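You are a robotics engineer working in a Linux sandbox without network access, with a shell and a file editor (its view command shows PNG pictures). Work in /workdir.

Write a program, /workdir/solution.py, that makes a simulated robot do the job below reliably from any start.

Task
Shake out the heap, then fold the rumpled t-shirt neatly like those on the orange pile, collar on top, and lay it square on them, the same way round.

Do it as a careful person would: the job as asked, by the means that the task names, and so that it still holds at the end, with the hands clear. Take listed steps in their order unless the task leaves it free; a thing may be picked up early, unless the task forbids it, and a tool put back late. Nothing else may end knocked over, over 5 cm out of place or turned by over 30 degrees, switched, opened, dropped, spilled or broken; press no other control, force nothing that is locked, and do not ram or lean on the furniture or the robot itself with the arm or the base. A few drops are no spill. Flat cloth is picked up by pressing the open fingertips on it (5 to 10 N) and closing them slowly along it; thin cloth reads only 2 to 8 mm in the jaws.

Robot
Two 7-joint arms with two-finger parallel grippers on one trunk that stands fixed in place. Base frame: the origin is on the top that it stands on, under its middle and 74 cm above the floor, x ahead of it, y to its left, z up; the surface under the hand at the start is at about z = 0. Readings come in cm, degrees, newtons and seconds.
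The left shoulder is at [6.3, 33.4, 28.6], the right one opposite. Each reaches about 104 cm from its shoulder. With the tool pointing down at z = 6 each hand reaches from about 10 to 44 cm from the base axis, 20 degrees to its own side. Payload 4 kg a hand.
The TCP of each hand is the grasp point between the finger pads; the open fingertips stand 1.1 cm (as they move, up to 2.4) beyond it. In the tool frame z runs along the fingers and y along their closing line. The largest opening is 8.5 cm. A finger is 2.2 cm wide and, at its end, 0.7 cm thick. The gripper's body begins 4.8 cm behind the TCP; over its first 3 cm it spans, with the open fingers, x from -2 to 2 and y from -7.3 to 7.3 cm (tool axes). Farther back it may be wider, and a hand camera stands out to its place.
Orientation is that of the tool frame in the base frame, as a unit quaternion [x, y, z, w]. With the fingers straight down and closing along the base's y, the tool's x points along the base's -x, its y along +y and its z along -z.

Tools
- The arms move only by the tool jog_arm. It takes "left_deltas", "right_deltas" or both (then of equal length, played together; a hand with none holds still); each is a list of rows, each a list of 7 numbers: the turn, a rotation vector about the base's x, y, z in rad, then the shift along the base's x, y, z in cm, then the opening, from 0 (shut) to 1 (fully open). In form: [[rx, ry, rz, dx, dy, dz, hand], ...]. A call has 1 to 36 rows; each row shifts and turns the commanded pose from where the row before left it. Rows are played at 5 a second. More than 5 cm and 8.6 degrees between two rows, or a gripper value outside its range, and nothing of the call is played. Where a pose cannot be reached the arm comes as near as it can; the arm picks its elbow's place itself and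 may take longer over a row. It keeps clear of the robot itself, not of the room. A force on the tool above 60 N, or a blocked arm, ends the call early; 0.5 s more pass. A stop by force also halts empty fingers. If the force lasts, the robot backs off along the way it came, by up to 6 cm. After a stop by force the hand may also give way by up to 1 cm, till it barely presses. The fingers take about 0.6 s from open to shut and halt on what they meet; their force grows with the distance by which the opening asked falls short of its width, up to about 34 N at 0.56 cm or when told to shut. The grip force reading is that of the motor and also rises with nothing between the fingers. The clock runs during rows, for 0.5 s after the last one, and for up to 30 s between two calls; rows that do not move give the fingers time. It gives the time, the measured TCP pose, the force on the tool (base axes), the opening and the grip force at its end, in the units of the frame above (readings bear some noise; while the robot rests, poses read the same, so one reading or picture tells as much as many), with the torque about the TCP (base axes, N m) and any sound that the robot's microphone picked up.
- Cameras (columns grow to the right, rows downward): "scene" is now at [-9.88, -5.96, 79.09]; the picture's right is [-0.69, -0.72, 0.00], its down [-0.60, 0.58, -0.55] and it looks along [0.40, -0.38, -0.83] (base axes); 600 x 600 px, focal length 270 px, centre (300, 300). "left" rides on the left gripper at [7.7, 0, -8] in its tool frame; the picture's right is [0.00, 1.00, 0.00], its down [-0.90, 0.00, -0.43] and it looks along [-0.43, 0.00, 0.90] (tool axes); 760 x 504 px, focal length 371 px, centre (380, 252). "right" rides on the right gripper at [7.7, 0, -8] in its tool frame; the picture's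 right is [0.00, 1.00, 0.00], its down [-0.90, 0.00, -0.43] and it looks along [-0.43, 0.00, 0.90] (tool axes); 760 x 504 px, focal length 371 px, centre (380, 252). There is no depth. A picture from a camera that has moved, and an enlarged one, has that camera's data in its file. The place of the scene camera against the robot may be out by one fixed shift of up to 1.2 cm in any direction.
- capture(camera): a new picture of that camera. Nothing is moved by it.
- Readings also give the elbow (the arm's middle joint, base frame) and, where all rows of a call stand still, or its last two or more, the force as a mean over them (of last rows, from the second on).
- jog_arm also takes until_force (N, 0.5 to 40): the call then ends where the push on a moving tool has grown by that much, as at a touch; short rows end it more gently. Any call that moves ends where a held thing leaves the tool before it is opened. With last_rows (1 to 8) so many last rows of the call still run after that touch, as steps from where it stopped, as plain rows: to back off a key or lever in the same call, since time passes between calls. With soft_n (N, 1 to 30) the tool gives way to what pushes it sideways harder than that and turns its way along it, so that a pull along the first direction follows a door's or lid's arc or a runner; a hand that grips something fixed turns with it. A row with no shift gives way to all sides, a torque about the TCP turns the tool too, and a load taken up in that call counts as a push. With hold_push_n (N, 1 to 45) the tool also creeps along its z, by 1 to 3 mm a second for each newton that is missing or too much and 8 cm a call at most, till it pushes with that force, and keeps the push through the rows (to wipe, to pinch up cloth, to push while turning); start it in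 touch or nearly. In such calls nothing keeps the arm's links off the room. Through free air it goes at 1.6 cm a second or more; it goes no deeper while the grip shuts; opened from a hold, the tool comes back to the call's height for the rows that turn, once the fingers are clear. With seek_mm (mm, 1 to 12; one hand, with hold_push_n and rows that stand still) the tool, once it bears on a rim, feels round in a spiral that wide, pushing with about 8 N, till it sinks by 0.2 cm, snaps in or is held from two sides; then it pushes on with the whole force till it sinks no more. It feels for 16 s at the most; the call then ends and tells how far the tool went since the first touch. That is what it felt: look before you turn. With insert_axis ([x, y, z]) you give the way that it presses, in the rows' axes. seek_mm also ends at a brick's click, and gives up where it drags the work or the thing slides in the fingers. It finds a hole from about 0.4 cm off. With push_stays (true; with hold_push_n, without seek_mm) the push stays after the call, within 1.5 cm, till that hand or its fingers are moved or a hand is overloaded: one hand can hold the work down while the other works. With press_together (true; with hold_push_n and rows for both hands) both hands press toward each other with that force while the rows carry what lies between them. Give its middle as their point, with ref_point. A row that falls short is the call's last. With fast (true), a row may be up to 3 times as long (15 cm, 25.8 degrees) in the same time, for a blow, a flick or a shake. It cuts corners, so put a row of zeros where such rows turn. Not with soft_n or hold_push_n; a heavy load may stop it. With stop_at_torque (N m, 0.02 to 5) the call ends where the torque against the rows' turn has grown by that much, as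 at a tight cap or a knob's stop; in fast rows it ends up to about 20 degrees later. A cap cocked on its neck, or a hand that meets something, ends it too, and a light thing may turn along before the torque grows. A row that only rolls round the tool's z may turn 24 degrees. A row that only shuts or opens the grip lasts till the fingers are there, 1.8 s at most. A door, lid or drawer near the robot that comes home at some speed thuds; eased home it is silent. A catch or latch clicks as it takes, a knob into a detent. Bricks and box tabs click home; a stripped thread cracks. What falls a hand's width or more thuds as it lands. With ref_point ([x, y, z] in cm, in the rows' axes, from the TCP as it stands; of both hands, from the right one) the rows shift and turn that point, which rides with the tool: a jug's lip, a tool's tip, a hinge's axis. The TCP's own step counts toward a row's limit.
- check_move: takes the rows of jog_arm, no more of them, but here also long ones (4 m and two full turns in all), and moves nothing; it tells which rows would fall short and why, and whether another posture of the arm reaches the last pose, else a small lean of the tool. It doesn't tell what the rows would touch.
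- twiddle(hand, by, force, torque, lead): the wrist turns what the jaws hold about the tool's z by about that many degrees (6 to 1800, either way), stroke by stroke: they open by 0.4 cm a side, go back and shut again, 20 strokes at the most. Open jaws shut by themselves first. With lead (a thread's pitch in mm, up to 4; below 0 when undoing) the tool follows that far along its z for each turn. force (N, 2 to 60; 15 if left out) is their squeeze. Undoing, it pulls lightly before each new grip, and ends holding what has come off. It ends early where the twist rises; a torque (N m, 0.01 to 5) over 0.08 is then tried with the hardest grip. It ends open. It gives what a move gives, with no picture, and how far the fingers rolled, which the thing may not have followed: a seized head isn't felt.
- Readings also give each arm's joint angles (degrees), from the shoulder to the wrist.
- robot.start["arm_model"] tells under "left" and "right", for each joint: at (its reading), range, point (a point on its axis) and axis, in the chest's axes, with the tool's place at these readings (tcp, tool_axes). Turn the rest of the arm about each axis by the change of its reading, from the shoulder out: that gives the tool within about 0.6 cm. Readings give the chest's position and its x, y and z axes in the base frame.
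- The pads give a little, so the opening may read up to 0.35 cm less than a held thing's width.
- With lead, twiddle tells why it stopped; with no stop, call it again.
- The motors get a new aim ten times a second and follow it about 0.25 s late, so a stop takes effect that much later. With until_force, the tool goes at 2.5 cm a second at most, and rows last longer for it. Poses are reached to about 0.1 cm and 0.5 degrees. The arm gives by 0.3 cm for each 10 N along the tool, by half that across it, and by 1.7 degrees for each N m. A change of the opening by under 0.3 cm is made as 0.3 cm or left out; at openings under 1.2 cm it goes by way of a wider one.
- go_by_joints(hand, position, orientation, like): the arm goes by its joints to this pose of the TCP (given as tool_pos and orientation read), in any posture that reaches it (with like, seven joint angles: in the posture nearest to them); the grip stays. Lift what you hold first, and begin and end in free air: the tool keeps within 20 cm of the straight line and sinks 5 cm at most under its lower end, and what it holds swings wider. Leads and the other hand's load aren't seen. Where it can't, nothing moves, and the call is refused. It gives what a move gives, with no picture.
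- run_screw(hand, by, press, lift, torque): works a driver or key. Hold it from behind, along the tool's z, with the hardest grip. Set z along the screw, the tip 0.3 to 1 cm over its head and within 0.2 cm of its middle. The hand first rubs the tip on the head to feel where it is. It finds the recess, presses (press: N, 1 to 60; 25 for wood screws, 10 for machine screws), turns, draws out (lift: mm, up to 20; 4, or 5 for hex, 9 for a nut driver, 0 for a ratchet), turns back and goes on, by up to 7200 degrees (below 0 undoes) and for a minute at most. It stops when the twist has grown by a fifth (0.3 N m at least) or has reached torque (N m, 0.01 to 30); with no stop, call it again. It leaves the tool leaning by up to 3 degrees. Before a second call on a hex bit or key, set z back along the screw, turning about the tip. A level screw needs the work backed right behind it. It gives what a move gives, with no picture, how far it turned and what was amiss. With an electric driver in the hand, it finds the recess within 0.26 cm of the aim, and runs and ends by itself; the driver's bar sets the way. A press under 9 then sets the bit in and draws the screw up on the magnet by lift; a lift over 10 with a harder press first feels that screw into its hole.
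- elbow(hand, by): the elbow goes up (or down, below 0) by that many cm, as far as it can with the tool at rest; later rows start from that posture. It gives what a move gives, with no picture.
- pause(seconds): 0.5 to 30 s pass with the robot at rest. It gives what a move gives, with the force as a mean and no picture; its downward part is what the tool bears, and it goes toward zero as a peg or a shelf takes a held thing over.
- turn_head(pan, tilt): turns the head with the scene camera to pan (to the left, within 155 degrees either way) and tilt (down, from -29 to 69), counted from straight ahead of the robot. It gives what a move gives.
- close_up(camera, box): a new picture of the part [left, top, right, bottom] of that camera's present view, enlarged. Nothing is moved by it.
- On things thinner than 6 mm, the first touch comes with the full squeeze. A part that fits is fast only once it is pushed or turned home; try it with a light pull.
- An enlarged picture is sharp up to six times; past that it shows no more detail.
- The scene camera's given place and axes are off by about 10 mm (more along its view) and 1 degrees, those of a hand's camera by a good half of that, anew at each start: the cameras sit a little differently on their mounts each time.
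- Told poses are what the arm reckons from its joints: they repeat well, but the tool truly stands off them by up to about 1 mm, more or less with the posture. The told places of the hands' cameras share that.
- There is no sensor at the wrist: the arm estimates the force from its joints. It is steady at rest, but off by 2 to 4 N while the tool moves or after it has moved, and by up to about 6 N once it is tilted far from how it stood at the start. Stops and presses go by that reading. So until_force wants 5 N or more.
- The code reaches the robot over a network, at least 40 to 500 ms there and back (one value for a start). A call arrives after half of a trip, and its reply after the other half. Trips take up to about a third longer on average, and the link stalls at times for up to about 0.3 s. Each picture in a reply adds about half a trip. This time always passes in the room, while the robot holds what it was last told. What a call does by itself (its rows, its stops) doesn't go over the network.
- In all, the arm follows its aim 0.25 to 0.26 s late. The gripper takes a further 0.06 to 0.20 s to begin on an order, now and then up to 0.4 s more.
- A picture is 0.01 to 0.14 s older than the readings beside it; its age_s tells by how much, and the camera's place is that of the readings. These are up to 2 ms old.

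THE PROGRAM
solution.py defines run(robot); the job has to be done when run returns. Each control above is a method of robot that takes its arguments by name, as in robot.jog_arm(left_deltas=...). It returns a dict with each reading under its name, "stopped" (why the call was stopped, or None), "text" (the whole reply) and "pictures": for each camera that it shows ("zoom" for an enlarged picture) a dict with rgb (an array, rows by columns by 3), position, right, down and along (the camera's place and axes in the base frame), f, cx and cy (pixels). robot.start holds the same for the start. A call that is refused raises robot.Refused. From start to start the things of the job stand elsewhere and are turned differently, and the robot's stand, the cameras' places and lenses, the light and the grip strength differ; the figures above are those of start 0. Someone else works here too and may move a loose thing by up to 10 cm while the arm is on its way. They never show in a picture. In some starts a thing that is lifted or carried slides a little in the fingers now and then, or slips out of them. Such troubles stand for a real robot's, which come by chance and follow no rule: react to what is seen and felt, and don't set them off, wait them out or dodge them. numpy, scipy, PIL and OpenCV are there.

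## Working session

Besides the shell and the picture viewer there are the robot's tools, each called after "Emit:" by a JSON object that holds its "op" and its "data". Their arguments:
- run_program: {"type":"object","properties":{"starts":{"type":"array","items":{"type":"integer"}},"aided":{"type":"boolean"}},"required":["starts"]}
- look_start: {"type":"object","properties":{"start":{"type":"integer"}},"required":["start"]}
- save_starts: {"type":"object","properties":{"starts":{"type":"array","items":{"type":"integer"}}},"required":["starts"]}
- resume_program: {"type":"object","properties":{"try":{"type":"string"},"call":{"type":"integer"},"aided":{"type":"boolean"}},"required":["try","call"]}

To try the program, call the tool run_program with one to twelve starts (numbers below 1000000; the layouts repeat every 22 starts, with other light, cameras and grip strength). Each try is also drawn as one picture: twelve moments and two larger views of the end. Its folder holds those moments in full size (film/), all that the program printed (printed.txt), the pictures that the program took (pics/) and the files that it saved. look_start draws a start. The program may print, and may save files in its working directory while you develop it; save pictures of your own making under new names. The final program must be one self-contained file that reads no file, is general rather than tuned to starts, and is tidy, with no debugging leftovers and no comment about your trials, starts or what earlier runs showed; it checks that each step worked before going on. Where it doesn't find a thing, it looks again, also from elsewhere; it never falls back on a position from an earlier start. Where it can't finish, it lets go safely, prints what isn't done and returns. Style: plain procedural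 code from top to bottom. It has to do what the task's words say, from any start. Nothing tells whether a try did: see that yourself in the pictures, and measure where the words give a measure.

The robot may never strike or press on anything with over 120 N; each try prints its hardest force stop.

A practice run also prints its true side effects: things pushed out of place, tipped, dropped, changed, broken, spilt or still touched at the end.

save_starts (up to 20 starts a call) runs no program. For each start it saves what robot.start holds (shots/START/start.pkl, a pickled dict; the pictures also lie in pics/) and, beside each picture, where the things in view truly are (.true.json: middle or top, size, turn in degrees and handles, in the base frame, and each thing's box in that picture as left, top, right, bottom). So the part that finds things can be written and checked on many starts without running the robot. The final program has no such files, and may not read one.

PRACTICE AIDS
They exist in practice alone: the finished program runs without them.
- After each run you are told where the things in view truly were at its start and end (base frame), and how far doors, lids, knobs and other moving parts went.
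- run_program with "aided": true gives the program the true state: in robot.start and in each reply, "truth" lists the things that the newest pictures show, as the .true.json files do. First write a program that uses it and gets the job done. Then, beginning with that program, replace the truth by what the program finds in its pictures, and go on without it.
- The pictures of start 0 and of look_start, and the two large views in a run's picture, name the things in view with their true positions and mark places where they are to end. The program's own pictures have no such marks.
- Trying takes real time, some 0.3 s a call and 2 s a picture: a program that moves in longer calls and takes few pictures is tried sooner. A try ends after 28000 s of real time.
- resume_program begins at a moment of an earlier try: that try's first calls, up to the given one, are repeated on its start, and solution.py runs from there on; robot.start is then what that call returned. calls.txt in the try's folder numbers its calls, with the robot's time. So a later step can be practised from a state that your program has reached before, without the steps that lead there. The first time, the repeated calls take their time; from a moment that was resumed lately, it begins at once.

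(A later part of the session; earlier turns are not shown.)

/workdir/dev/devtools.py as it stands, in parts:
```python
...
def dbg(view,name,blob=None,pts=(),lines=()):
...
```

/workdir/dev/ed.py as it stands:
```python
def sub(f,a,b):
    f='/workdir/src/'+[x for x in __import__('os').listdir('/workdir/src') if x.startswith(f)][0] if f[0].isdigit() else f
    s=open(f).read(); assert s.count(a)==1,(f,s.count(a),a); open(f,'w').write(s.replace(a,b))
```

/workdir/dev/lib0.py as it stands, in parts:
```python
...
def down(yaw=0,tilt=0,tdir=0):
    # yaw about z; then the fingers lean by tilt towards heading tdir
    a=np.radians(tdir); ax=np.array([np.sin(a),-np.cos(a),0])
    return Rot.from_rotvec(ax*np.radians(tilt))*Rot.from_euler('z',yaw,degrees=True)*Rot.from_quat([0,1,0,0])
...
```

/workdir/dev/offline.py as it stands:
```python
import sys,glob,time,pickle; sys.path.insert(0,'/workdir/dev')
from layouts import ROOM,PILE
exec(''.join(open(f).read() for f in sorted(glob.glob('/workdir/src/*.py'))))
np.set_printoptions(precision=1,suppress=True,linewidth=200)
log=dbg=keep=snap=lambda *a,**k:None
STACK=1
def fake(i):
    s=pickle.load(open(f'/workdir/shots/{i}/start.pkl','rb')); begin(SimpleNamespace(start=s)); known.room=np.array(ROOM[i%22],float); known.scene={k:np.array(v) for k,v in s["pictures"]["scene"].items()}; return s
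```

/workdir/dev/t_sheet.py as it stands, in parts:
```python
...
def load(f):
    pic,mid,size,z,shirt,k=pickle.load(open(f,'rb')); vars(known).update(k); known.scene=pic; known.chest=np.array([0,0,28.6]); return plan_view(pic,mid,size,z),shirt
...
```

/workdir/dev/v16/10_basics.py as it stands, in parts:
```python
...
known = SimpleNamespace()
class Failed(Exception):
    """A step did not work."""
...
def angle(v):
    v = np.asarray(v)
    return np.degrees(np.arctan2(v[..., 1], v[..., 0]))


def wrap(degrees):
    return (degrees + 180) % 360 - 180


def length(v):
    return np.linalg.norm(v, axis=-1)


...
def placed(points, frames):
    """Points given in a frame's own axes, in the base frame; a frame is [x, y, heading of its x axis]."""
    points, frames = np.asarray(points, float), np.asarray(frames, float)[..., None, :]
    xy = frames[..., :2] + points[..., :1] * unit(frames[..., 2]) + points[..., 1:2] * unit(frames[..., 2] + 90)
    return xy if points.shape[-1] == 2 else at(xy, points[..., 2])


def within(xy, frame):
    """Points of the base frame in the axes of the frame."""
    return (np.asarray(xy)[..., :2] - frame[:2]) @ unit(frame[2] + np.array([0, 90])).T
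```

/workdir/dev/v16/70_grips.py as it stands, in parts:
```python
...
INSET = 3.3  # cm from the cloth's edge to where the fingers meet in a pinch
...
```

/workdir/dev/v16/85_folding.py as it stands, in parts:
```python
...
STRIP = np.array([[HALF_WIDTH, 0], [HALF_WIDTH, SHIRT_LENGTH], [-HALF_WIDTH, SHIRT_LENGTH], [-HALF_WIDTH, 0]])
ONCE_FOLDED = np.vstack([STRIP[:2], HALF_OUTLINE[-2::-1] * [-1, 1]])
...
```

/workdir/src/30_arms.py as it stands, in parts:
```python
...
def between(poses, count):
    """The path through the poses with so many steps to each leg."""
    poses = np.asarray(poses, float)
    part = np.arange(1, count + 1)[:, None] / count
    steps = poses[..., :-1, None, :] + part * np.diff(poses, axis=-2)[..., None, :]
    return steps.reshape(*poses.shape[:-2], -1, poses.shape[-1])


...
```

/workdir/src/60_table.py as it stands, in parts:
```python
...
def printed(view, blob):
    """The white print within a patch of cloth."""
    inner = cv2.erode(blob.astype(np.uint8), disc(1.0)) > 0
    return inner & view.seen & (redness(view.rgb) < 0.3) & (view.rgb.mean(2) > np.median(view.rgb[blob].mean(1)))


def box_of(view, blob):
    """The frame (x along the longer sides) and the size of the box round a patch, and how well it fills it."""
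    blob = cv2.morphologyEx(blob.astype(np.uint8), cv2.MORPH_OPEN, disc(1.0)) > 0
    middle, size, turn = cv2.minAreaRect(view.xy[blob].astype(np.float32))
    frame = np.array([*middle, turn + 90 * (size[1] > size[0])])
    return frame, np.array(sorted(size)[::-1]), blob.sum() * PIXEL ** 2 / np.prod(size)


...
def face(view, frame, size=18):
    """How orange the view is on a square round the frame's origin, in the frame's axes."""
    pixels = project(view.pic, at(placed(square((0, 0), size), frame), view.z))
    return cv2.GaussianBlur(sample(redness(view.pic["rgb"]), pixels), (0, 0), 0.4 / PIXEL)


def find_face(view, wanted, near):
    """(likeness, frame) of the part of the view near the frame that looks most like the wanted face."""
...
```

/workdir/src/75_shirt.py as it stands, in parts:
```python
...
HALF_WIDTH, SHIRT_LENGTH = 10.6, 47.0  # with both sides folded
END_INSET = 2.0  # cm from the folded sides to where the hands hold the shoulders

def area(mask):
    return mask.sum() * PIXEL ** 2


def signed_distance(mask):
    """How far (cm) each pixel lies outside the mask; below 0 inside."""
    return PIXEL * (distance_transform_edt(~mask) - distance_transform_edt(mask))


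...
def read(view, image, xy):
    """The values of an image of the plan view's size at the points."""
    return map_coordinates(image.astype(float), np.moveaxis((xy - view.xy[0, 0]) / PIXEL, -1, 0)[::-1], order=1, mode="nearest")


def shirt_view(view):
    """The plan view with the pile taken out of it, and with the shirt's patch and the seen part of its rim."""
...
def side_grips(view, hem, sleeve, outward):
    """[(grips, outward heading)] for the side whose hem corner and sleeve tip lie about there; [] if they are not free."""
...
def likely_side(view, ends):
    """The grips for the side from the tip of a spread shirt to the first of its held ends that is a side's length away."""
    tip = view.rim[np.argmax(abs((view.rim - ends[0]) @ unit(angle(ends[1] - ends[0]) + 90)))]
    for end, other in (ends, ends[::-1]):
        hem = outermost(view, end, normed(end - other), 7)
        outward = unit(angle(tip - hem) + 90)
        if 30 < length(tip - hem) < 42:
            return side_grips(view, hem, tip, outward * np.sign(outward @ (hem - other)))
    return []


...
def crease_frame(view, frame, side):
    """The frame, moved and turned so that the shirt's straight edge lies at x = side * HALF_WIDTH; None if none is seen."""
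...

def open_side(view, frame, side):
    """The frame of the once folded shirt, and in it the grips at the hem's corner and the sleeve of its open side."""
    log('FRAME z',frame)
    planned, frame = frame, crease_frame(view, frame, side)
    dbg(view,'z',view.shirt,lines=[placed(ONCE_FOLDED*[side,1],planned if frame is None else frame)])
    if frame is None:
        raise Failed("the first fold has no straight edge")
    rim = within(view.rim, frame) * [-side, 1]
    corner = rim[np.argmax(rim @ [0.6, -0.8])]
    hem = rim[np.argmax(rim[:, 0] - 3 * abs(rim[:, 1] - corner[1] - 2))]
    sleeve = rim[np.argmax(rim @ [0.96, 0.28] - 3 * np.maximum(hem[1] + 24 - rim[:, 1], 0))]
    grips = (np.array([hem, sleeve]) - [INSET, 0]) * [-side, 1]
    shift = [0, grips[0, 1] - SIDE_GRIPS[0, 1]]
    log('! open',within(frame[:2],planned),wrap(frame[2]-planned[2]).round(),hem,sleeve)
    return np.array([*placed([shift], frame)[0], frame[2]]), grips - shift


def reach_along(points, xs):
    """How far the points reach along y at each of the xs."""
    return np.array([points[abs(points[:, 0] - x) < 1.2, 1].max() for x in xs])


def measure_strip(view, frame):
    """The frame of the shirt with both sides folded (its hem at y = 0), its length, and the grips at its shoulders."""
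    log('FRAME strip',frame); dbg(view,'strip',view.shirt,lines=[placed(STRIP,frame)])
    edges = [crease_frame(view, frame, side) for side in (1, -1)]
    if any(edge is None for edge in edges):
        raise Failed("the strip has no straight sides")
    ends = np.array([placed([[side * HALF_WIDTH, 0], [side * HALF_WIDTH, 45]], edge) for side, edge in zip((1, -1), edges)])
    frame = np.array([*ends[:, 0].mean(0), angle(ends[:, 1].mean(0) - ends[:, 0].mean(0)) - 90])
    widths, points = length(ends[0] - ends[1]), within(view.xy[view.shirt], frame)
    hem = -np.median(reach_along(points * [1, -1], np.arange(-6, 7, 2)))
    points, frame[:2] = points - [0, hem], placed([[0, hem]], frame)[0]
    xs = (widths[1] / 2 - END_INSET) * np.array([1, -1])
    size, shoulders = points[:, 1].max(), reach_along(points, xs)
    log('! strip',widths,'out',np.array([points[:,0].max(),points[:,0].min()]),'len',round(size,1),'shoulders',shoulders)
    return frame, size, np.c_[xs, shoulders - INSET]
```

View /workdir/view/m.png

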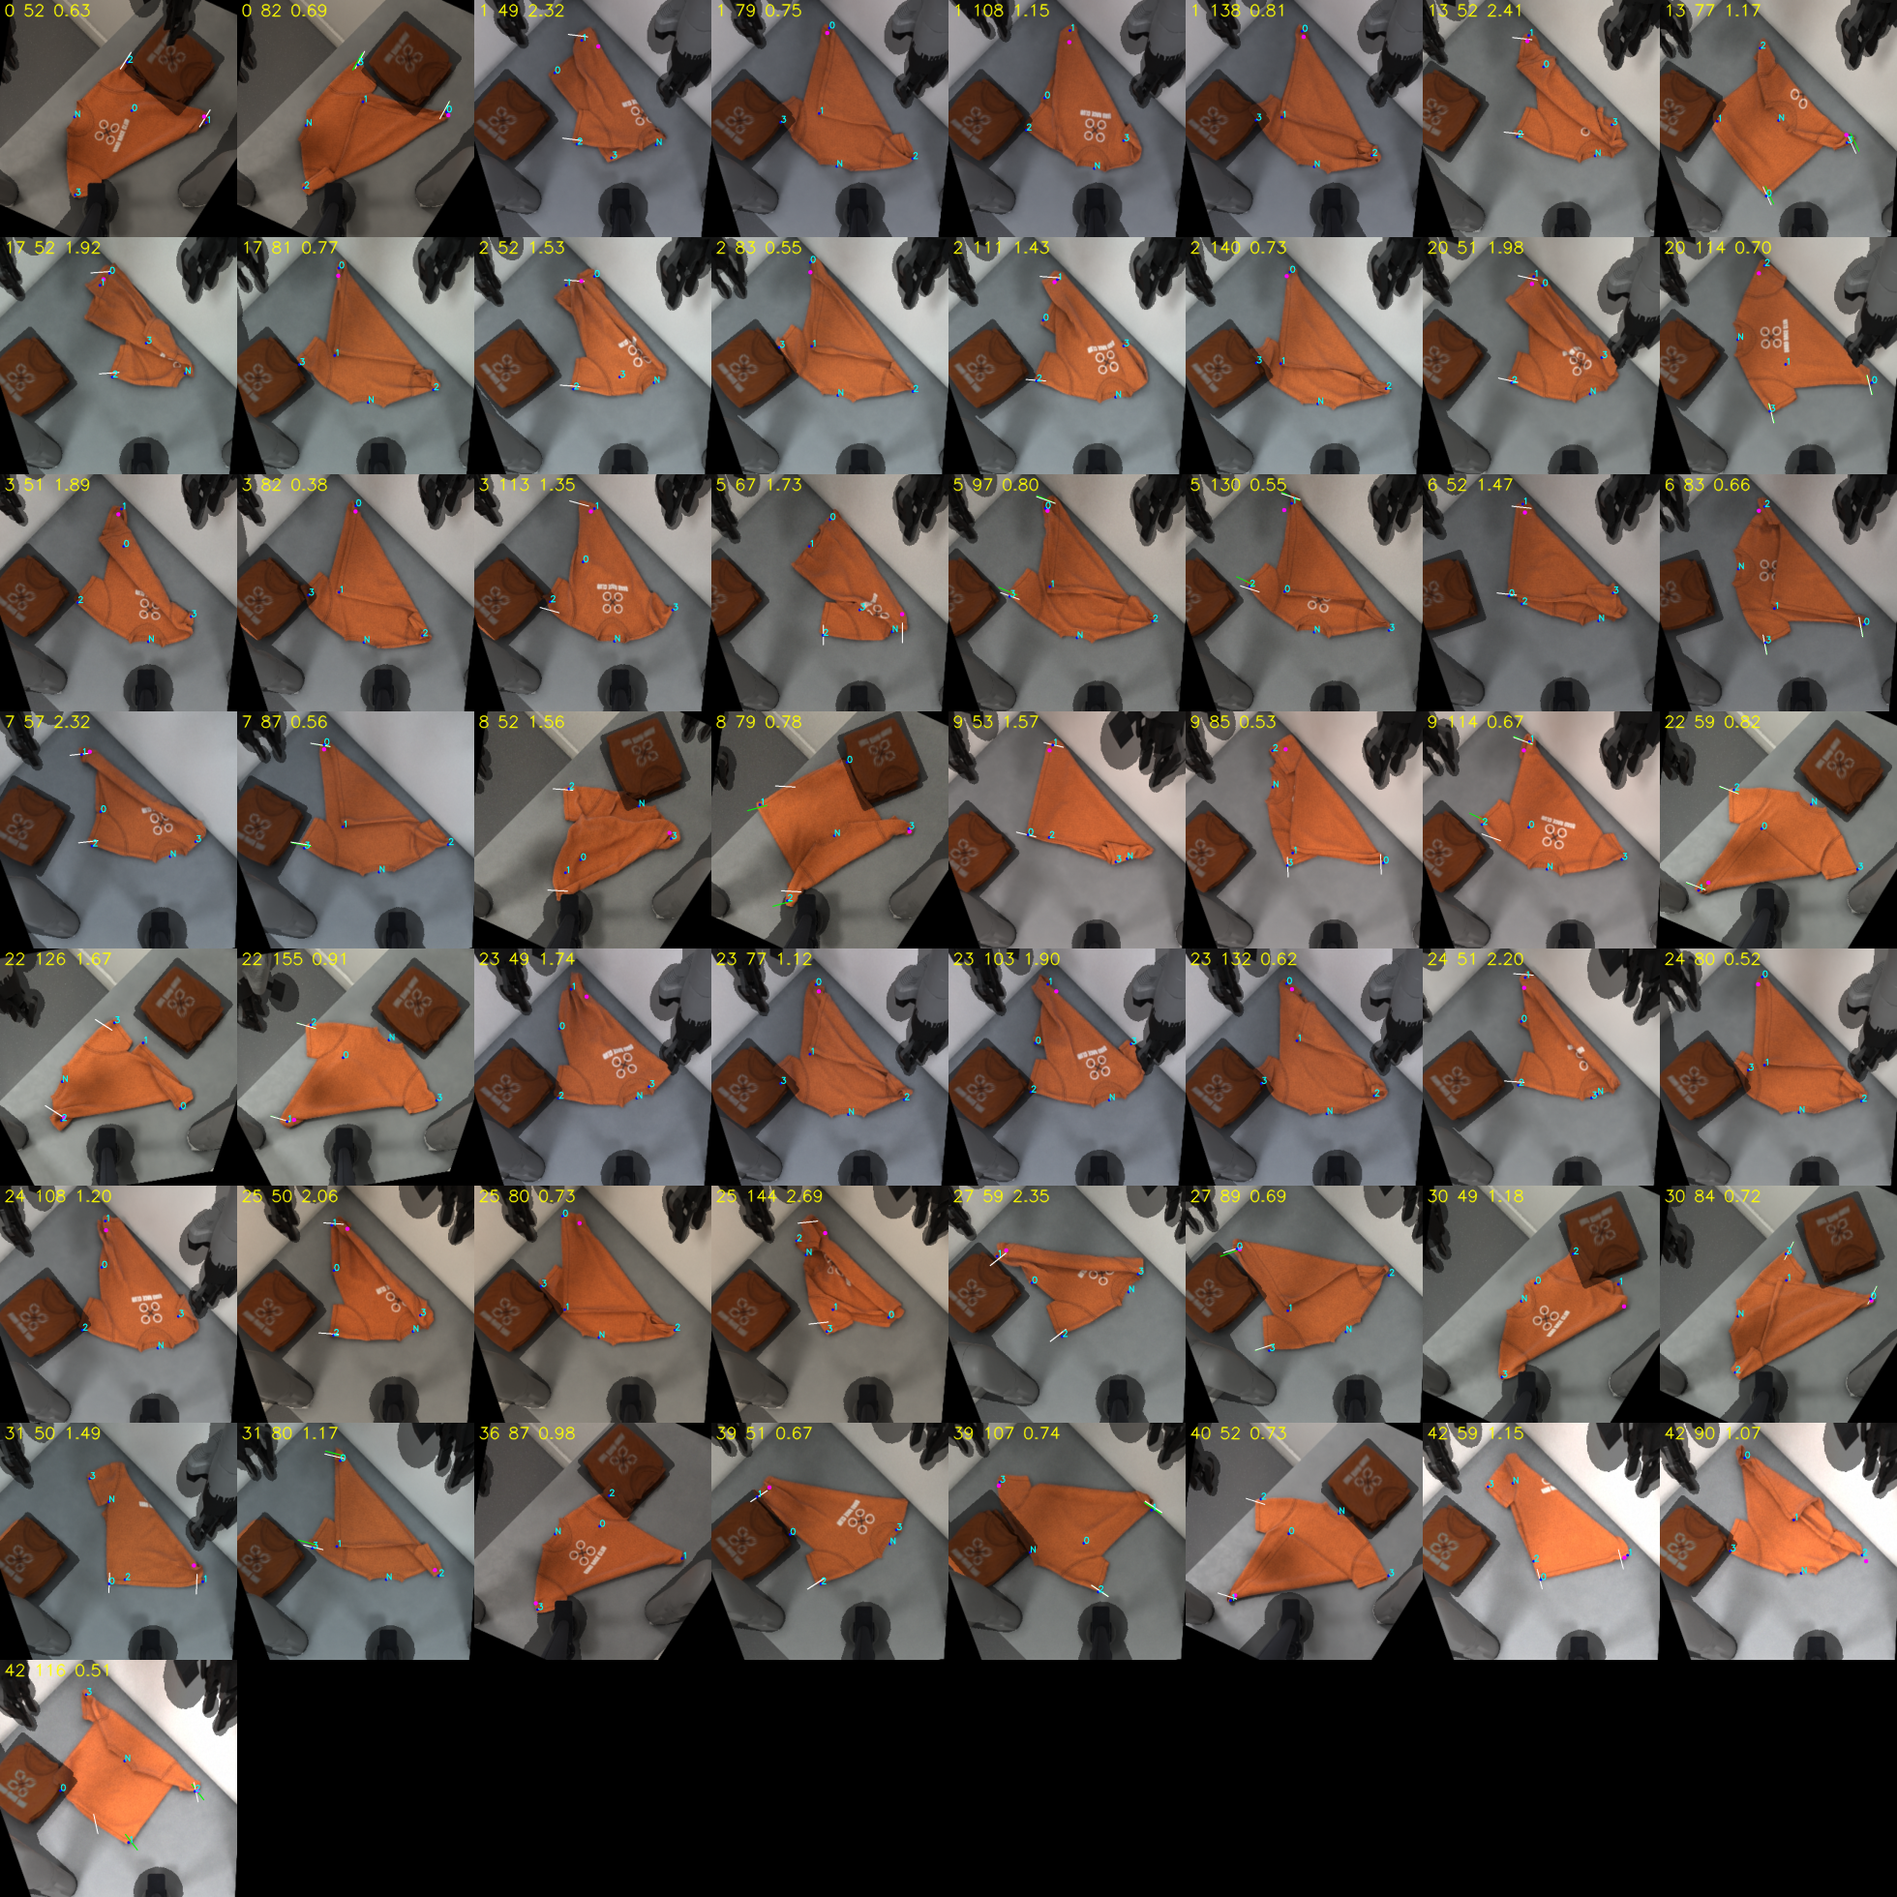

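```bash
cd /workdir; cat > /tmp/e3.py <<'E'
exec(open('/workdir/dev/ed.py').read())
sub('75','''        if 30 < length(tip - hem) < 42:
            return side_grips(view, hem, tip, outward * np.sign(outward @ (hem - other)))
''','''        outward *= np.sign(outward @ (hem - other))
        armpit = read(view, signed_distance(view.shirt), between([hem, tip], 20)[8:]).max()
        if 30 < length(tip - hem) < 45 and armpit > 1.2:
            return side_grips(view, hem, tip, outward)
''')
s=open('/workdir/src/75_shirt.py').read()
a=s.index('def open_side')
s=s[:a]+'''def reach_along(points, xs):
    """How far the points reach along y at each of the xs."""
    return np.array([points[abs(points[:, 0] - x) < 1.2, 1].max(initial=-99) for x in xs])


def from_hem(view, frame):
    """The frame, moved along its y to the shirt's hem, and the shirt's points in it."""
    points = within(view.xy[view.shirt], frame)
    hem = -np.median(reach_along(points * [1, -1], np.arange(-6, 7, 2)))
    return np.array([*placed([[0, hem]], frame)[0], frame[2]]), points - [0, hem]


def open_side(view, frame, side):
    """The frame of the once folded shirt, in it the grips of its open side, and whether it lies neatly and face down."""
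    log('FRAME z',frame)
    crease = crease_frame(view, frame, side)
    planned=frame
    frame, points = from_hem(view, frame if crease is None else crease)
    dbg(view,'z',view.shirt,lines=[placed(ONCE_FOLDED*[side,1],frame)])
    rim = within(view.rim, frame) * [-side, 1]
    corner = rim[np.argmax(rim @ [0.6, -0.8])]
    hem = rim[np.argmax(rim[:, 0] - 3 * abs(rim[:, 1] - corner[1] - 2))]
    sleeve = rim[np.argmax(rim @ [0.96, 0.28] - 3 * np.maximum(hem[1] + 24 - rim[:, 1], 0))]
    neat = (crease is not None and 13.5 < hem[0] < 21.5 and abs(hem[1] - 2) < 4 and 24.3 < sleeve[0] < 30.5
            and reach_along(points, (-7, -4, 4, 7)).min() > 43 and area(printed(view, view.shirt)) < 4)
    log('! open',crease is not None,within(frame[:2],planned),wrap(frame[2]-planned[2]).round(),hem,sleeve,reach_along(points, (-7, -4, 4, 7)).min(),area(printed(view, view.shirt)),neat)
    return frame, (np.array([hem, sleeve]) - [INSET, 0]) * [-side, 1], neat


def measure_strip(view, frame):
    """The frame of the shirt with both sides folded (its hem at y = 0), its length, and the grips at its shoulders."""
    log('FRAME strip',frame); dbg(view,'strip',view.shirt,lines=[placed(STRIP,frame)])
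    edges = [crease_frame(view, frame, side) for side in (1, -1)]
    if any(edge is None for edge in edges):
        raise Failed("the folded sides are not straight")
    ends = np.array([placed([[side * HALF_WIDTH, 0], [side * HALF_WIDTH, 45]], edge) for side, edge in zip((1, -1), edges)])
    frame, points = from_hem(view, np.array([*ends[:, 0].mean(0), angle(ends[:, 1].mean(0) - ends[:, 0].mean(0)) - 90]))
    xs = (length(ends[0, 1] - ends[1, 1]) / 2 - END_INSET) * np.array([1, -1])
    width, size, shoulders = np.ptp(points[:, 0]), points[:, 1].max(), reach_along(points, xs)
    log('! strip',length(ends[0]-ends[1]),'wide',round(width,1),'len',round(size,1),'shoulders',shoulders)
    if abs(width - 2 * HALF_WIDTH) > 3 or abs(size - SHIRT_LENGTH) > 3 or size - shoulders.min() > 4.5:
        raise Failed("the sides are not folded neatly")
    return frame, size, np.c_[xs, shoulders - INSET]


def measure_packet(view, frame):
    """The frame of the wholly folded shirt, which like the pile's has x toward the collar, its size and its face."""
    log('FRAME packet',frame); dbg(view,'packet',view.shirt)
    if area(view.shirt) < 300:
        raise Failed("the folded shirt was not seen")
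    box, _, fill = box_of(view, view.shirt)
    box[2] = frame[2] + wrap(4 * (box[2] - frame[2])) / 4
    size = np.ptp(within(view.xy[view.shirt], box), axis=0)
    likeness, front = find_face(view, known.pile_face, box)
    log('! packet',size,round(100*fill),round(100*likeness),within(front[:2],box),front[2]-box[2])
    if (abs(size - known.pile_size - 0.8) > 2.6).any() or fill < 0.84 or likeness < 0.6 or abs(within(front, box)[1]) > 2.8:
        raise Failed("the shirt is not folded like those on the pile")
    return box, size, face(view, box)


'''
open('/workdir/src/75_shirt.py','w').write(s)
sub('75','END_INSET = 2.0  # cm from the folded sides to where the hands hold the shoulders','END_INSET = 2.4  # cm from the folded sides to where the hands hold an end')
E
python3 /tmp/e3.py; cat > dev/t_chk.py <<'E'
# t_chk.py RUNS: the checks on saved views
exec(open('/workdir/dev/t_sheet.py').read().split("if __name__")[0])
import re
def log(*a):
    if str(a[0]).startswith('!'): print(name,*[round(x,1) if isinstance(x,float) else x for x in a])
for run in sys.argv[1:]:
  for d in sorted(glob.glob(f'/workdir/runs/{run}_start*')):
    n=0; seen=set()
    for l in open(d+'/log.txt'):
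        m=re.match(r'\[(\d+) ',l); n=int(m[1]) if m else n
        if l.startswith('first fold'): side=int(l.split()[2])
        m=re.match(r'FRAME (\w+) \[(.*)\]',l)
        if m and m[1] in('z','strip') and (m[1],m[2]) not in seen and glob.glob(f'{d}/view_{n:03d}_{m[1]}.pkl'):
            seen.add((m[1],m[2])); frame=np.array(m[2].split(),float); name=d.split('start')[-1]+f' {n}'
            v,shirt=load(f'{d}/view_{n:03d}_{m[1]}.pkl'); v=shirt_view(v)
            try: open_side(v,frame,side) if m[1]=='z' else measure_strip(v,frame)
            except Failed as e: print('    ',e)
E
python3 dev/t_chk.py 015 016
```

```text
0 107 ! open True [-0.5  1. ] 0.0 [17.  3.] [27.5 37.1] 46.2 0.0 True
0 116 ! strip [22.1 21.5] wide 22.5 len 47.5 shoulders [45.9 47. ]
13 97 ! open True [0.8 2.5] 4.0 [15.5  4.8] [22.5 41.1] 37.0 0.0 False
13 106 ! strip [19.6 20.5] wide 20.7 len 43.6 shoulders [37.9 43.6]
     the sides are not folded neatly
17 103 ! open False [-0.   0.4] 0.0 [13.1  1.5] [27.1 31.8] 45.0 14.8 False
17 127 ! open True [-1.3 -2.9] -1.0 [15.2  3.6] [25.4 34.2] 46.5 0.0 True
17 139 ! strip [18.1 20.1] wide 21.7 len 48.0 shoulders [46.9 47.3]
20 135 ! open True [1.4 1.1] 2.0 [17.2  3. ] [25.8 36.8] 43.7 0.0 True
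20 144 ! strip [19.7 20.6] wide 21.9 len 47.9 shoulders [43.9 46.9]
6 104 ! open True [3.3 0.5] 5.0 [8.6 5.9] [26.6 32.7] 43.8 0.0 False
6 113 ! strip [15.3 20.8] wide 21.7 len 45.4 shoulders [43.7 45.4]
7 111 ! open True [-4.7 -0. ] -8.0 [14.8  1. ] [32.3 30. ] 40.7 0.0 False
7 123 ! strip [17.2 24.7] wide 32.4 len 48.2 shoulders [46.5 46.9]
     the sides are not folded neatly
8 101 ! open True [-2.5 -1.1] -2.0 [20.7  4.2] [28.5 37.8] 47.7 0.0 True
8 110 ! strip [21.  21.8] wide 24.1 len 48.8 shoulders [48.  46.5]
22 84 ! open True [-0.9  0.5] -1.0 [18.7  4.1] [27.9 37.1] 46.4 0.0 True
22 92 ! strip [22.1 20.8] wide 22.4 len 47.3 shoulders [46.6 45.9]
22 184 ! strip [23.2 20.3] wide 23.2 len 47.4 shoulders [46.  45.8]
27 111 ! open True [-1.1  1. ] 2.0 [15.  4.] [25.5 37. ] 44.8 0.0 True
27 118 ! strip [23.6 19.9] wide 23.9 len 47.3 shoulders [44.6 46. ]
30 105 ! open True [0.  0.4] 2.0 [14.7  2.2] [28.1 34.1] 44.7 0.0 True
30 112 ! strip [22.4 21. ] wide 23.0 len 46.0 shoulders [44.1 44.5]
31 100 ! open False [ 0.  -0.8] 0.0 [17.1  1.6] [29.  33.7] 43.6 0.0 False
31 123 ! open True [-0.5 -0.8] -1.0 [18.2  2.6] [28.3 35.3] 44.8 0.0 True
31 131 ! strip [21.3 19.6] wide 21.4 len 46.5 shoulders [45.1 45.7]
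39 132 ! open True [ 1.8 -0.5] -1.0 [14.5  1.8] [26.2 34.5] 36.1 0.0 False
39 140 ! strip [23.2 22.3] wide 24.2 len 46.1 shoulders [36.3 45.1]
     the sides are not folded neatly
40 78 ! open True [-0.3  0.5] -1.0 [15.9  1.8] [27.2 31.8] 43.5 0.0 True
40 86 ! strip [23.1 22. ] wide 24.7 len 46.0 shoulders [43.9 43.8]
     the sides are not folded neatly
42 136 ! open True [-1.3 -1.1] -5.0 [15.2  3. ] [22.2 37.1] 40.9 0.0 False
42 146 ! strip [23.5 19.9] wide 23.8 len 44.3 shoulders [43.4 41. ]
```

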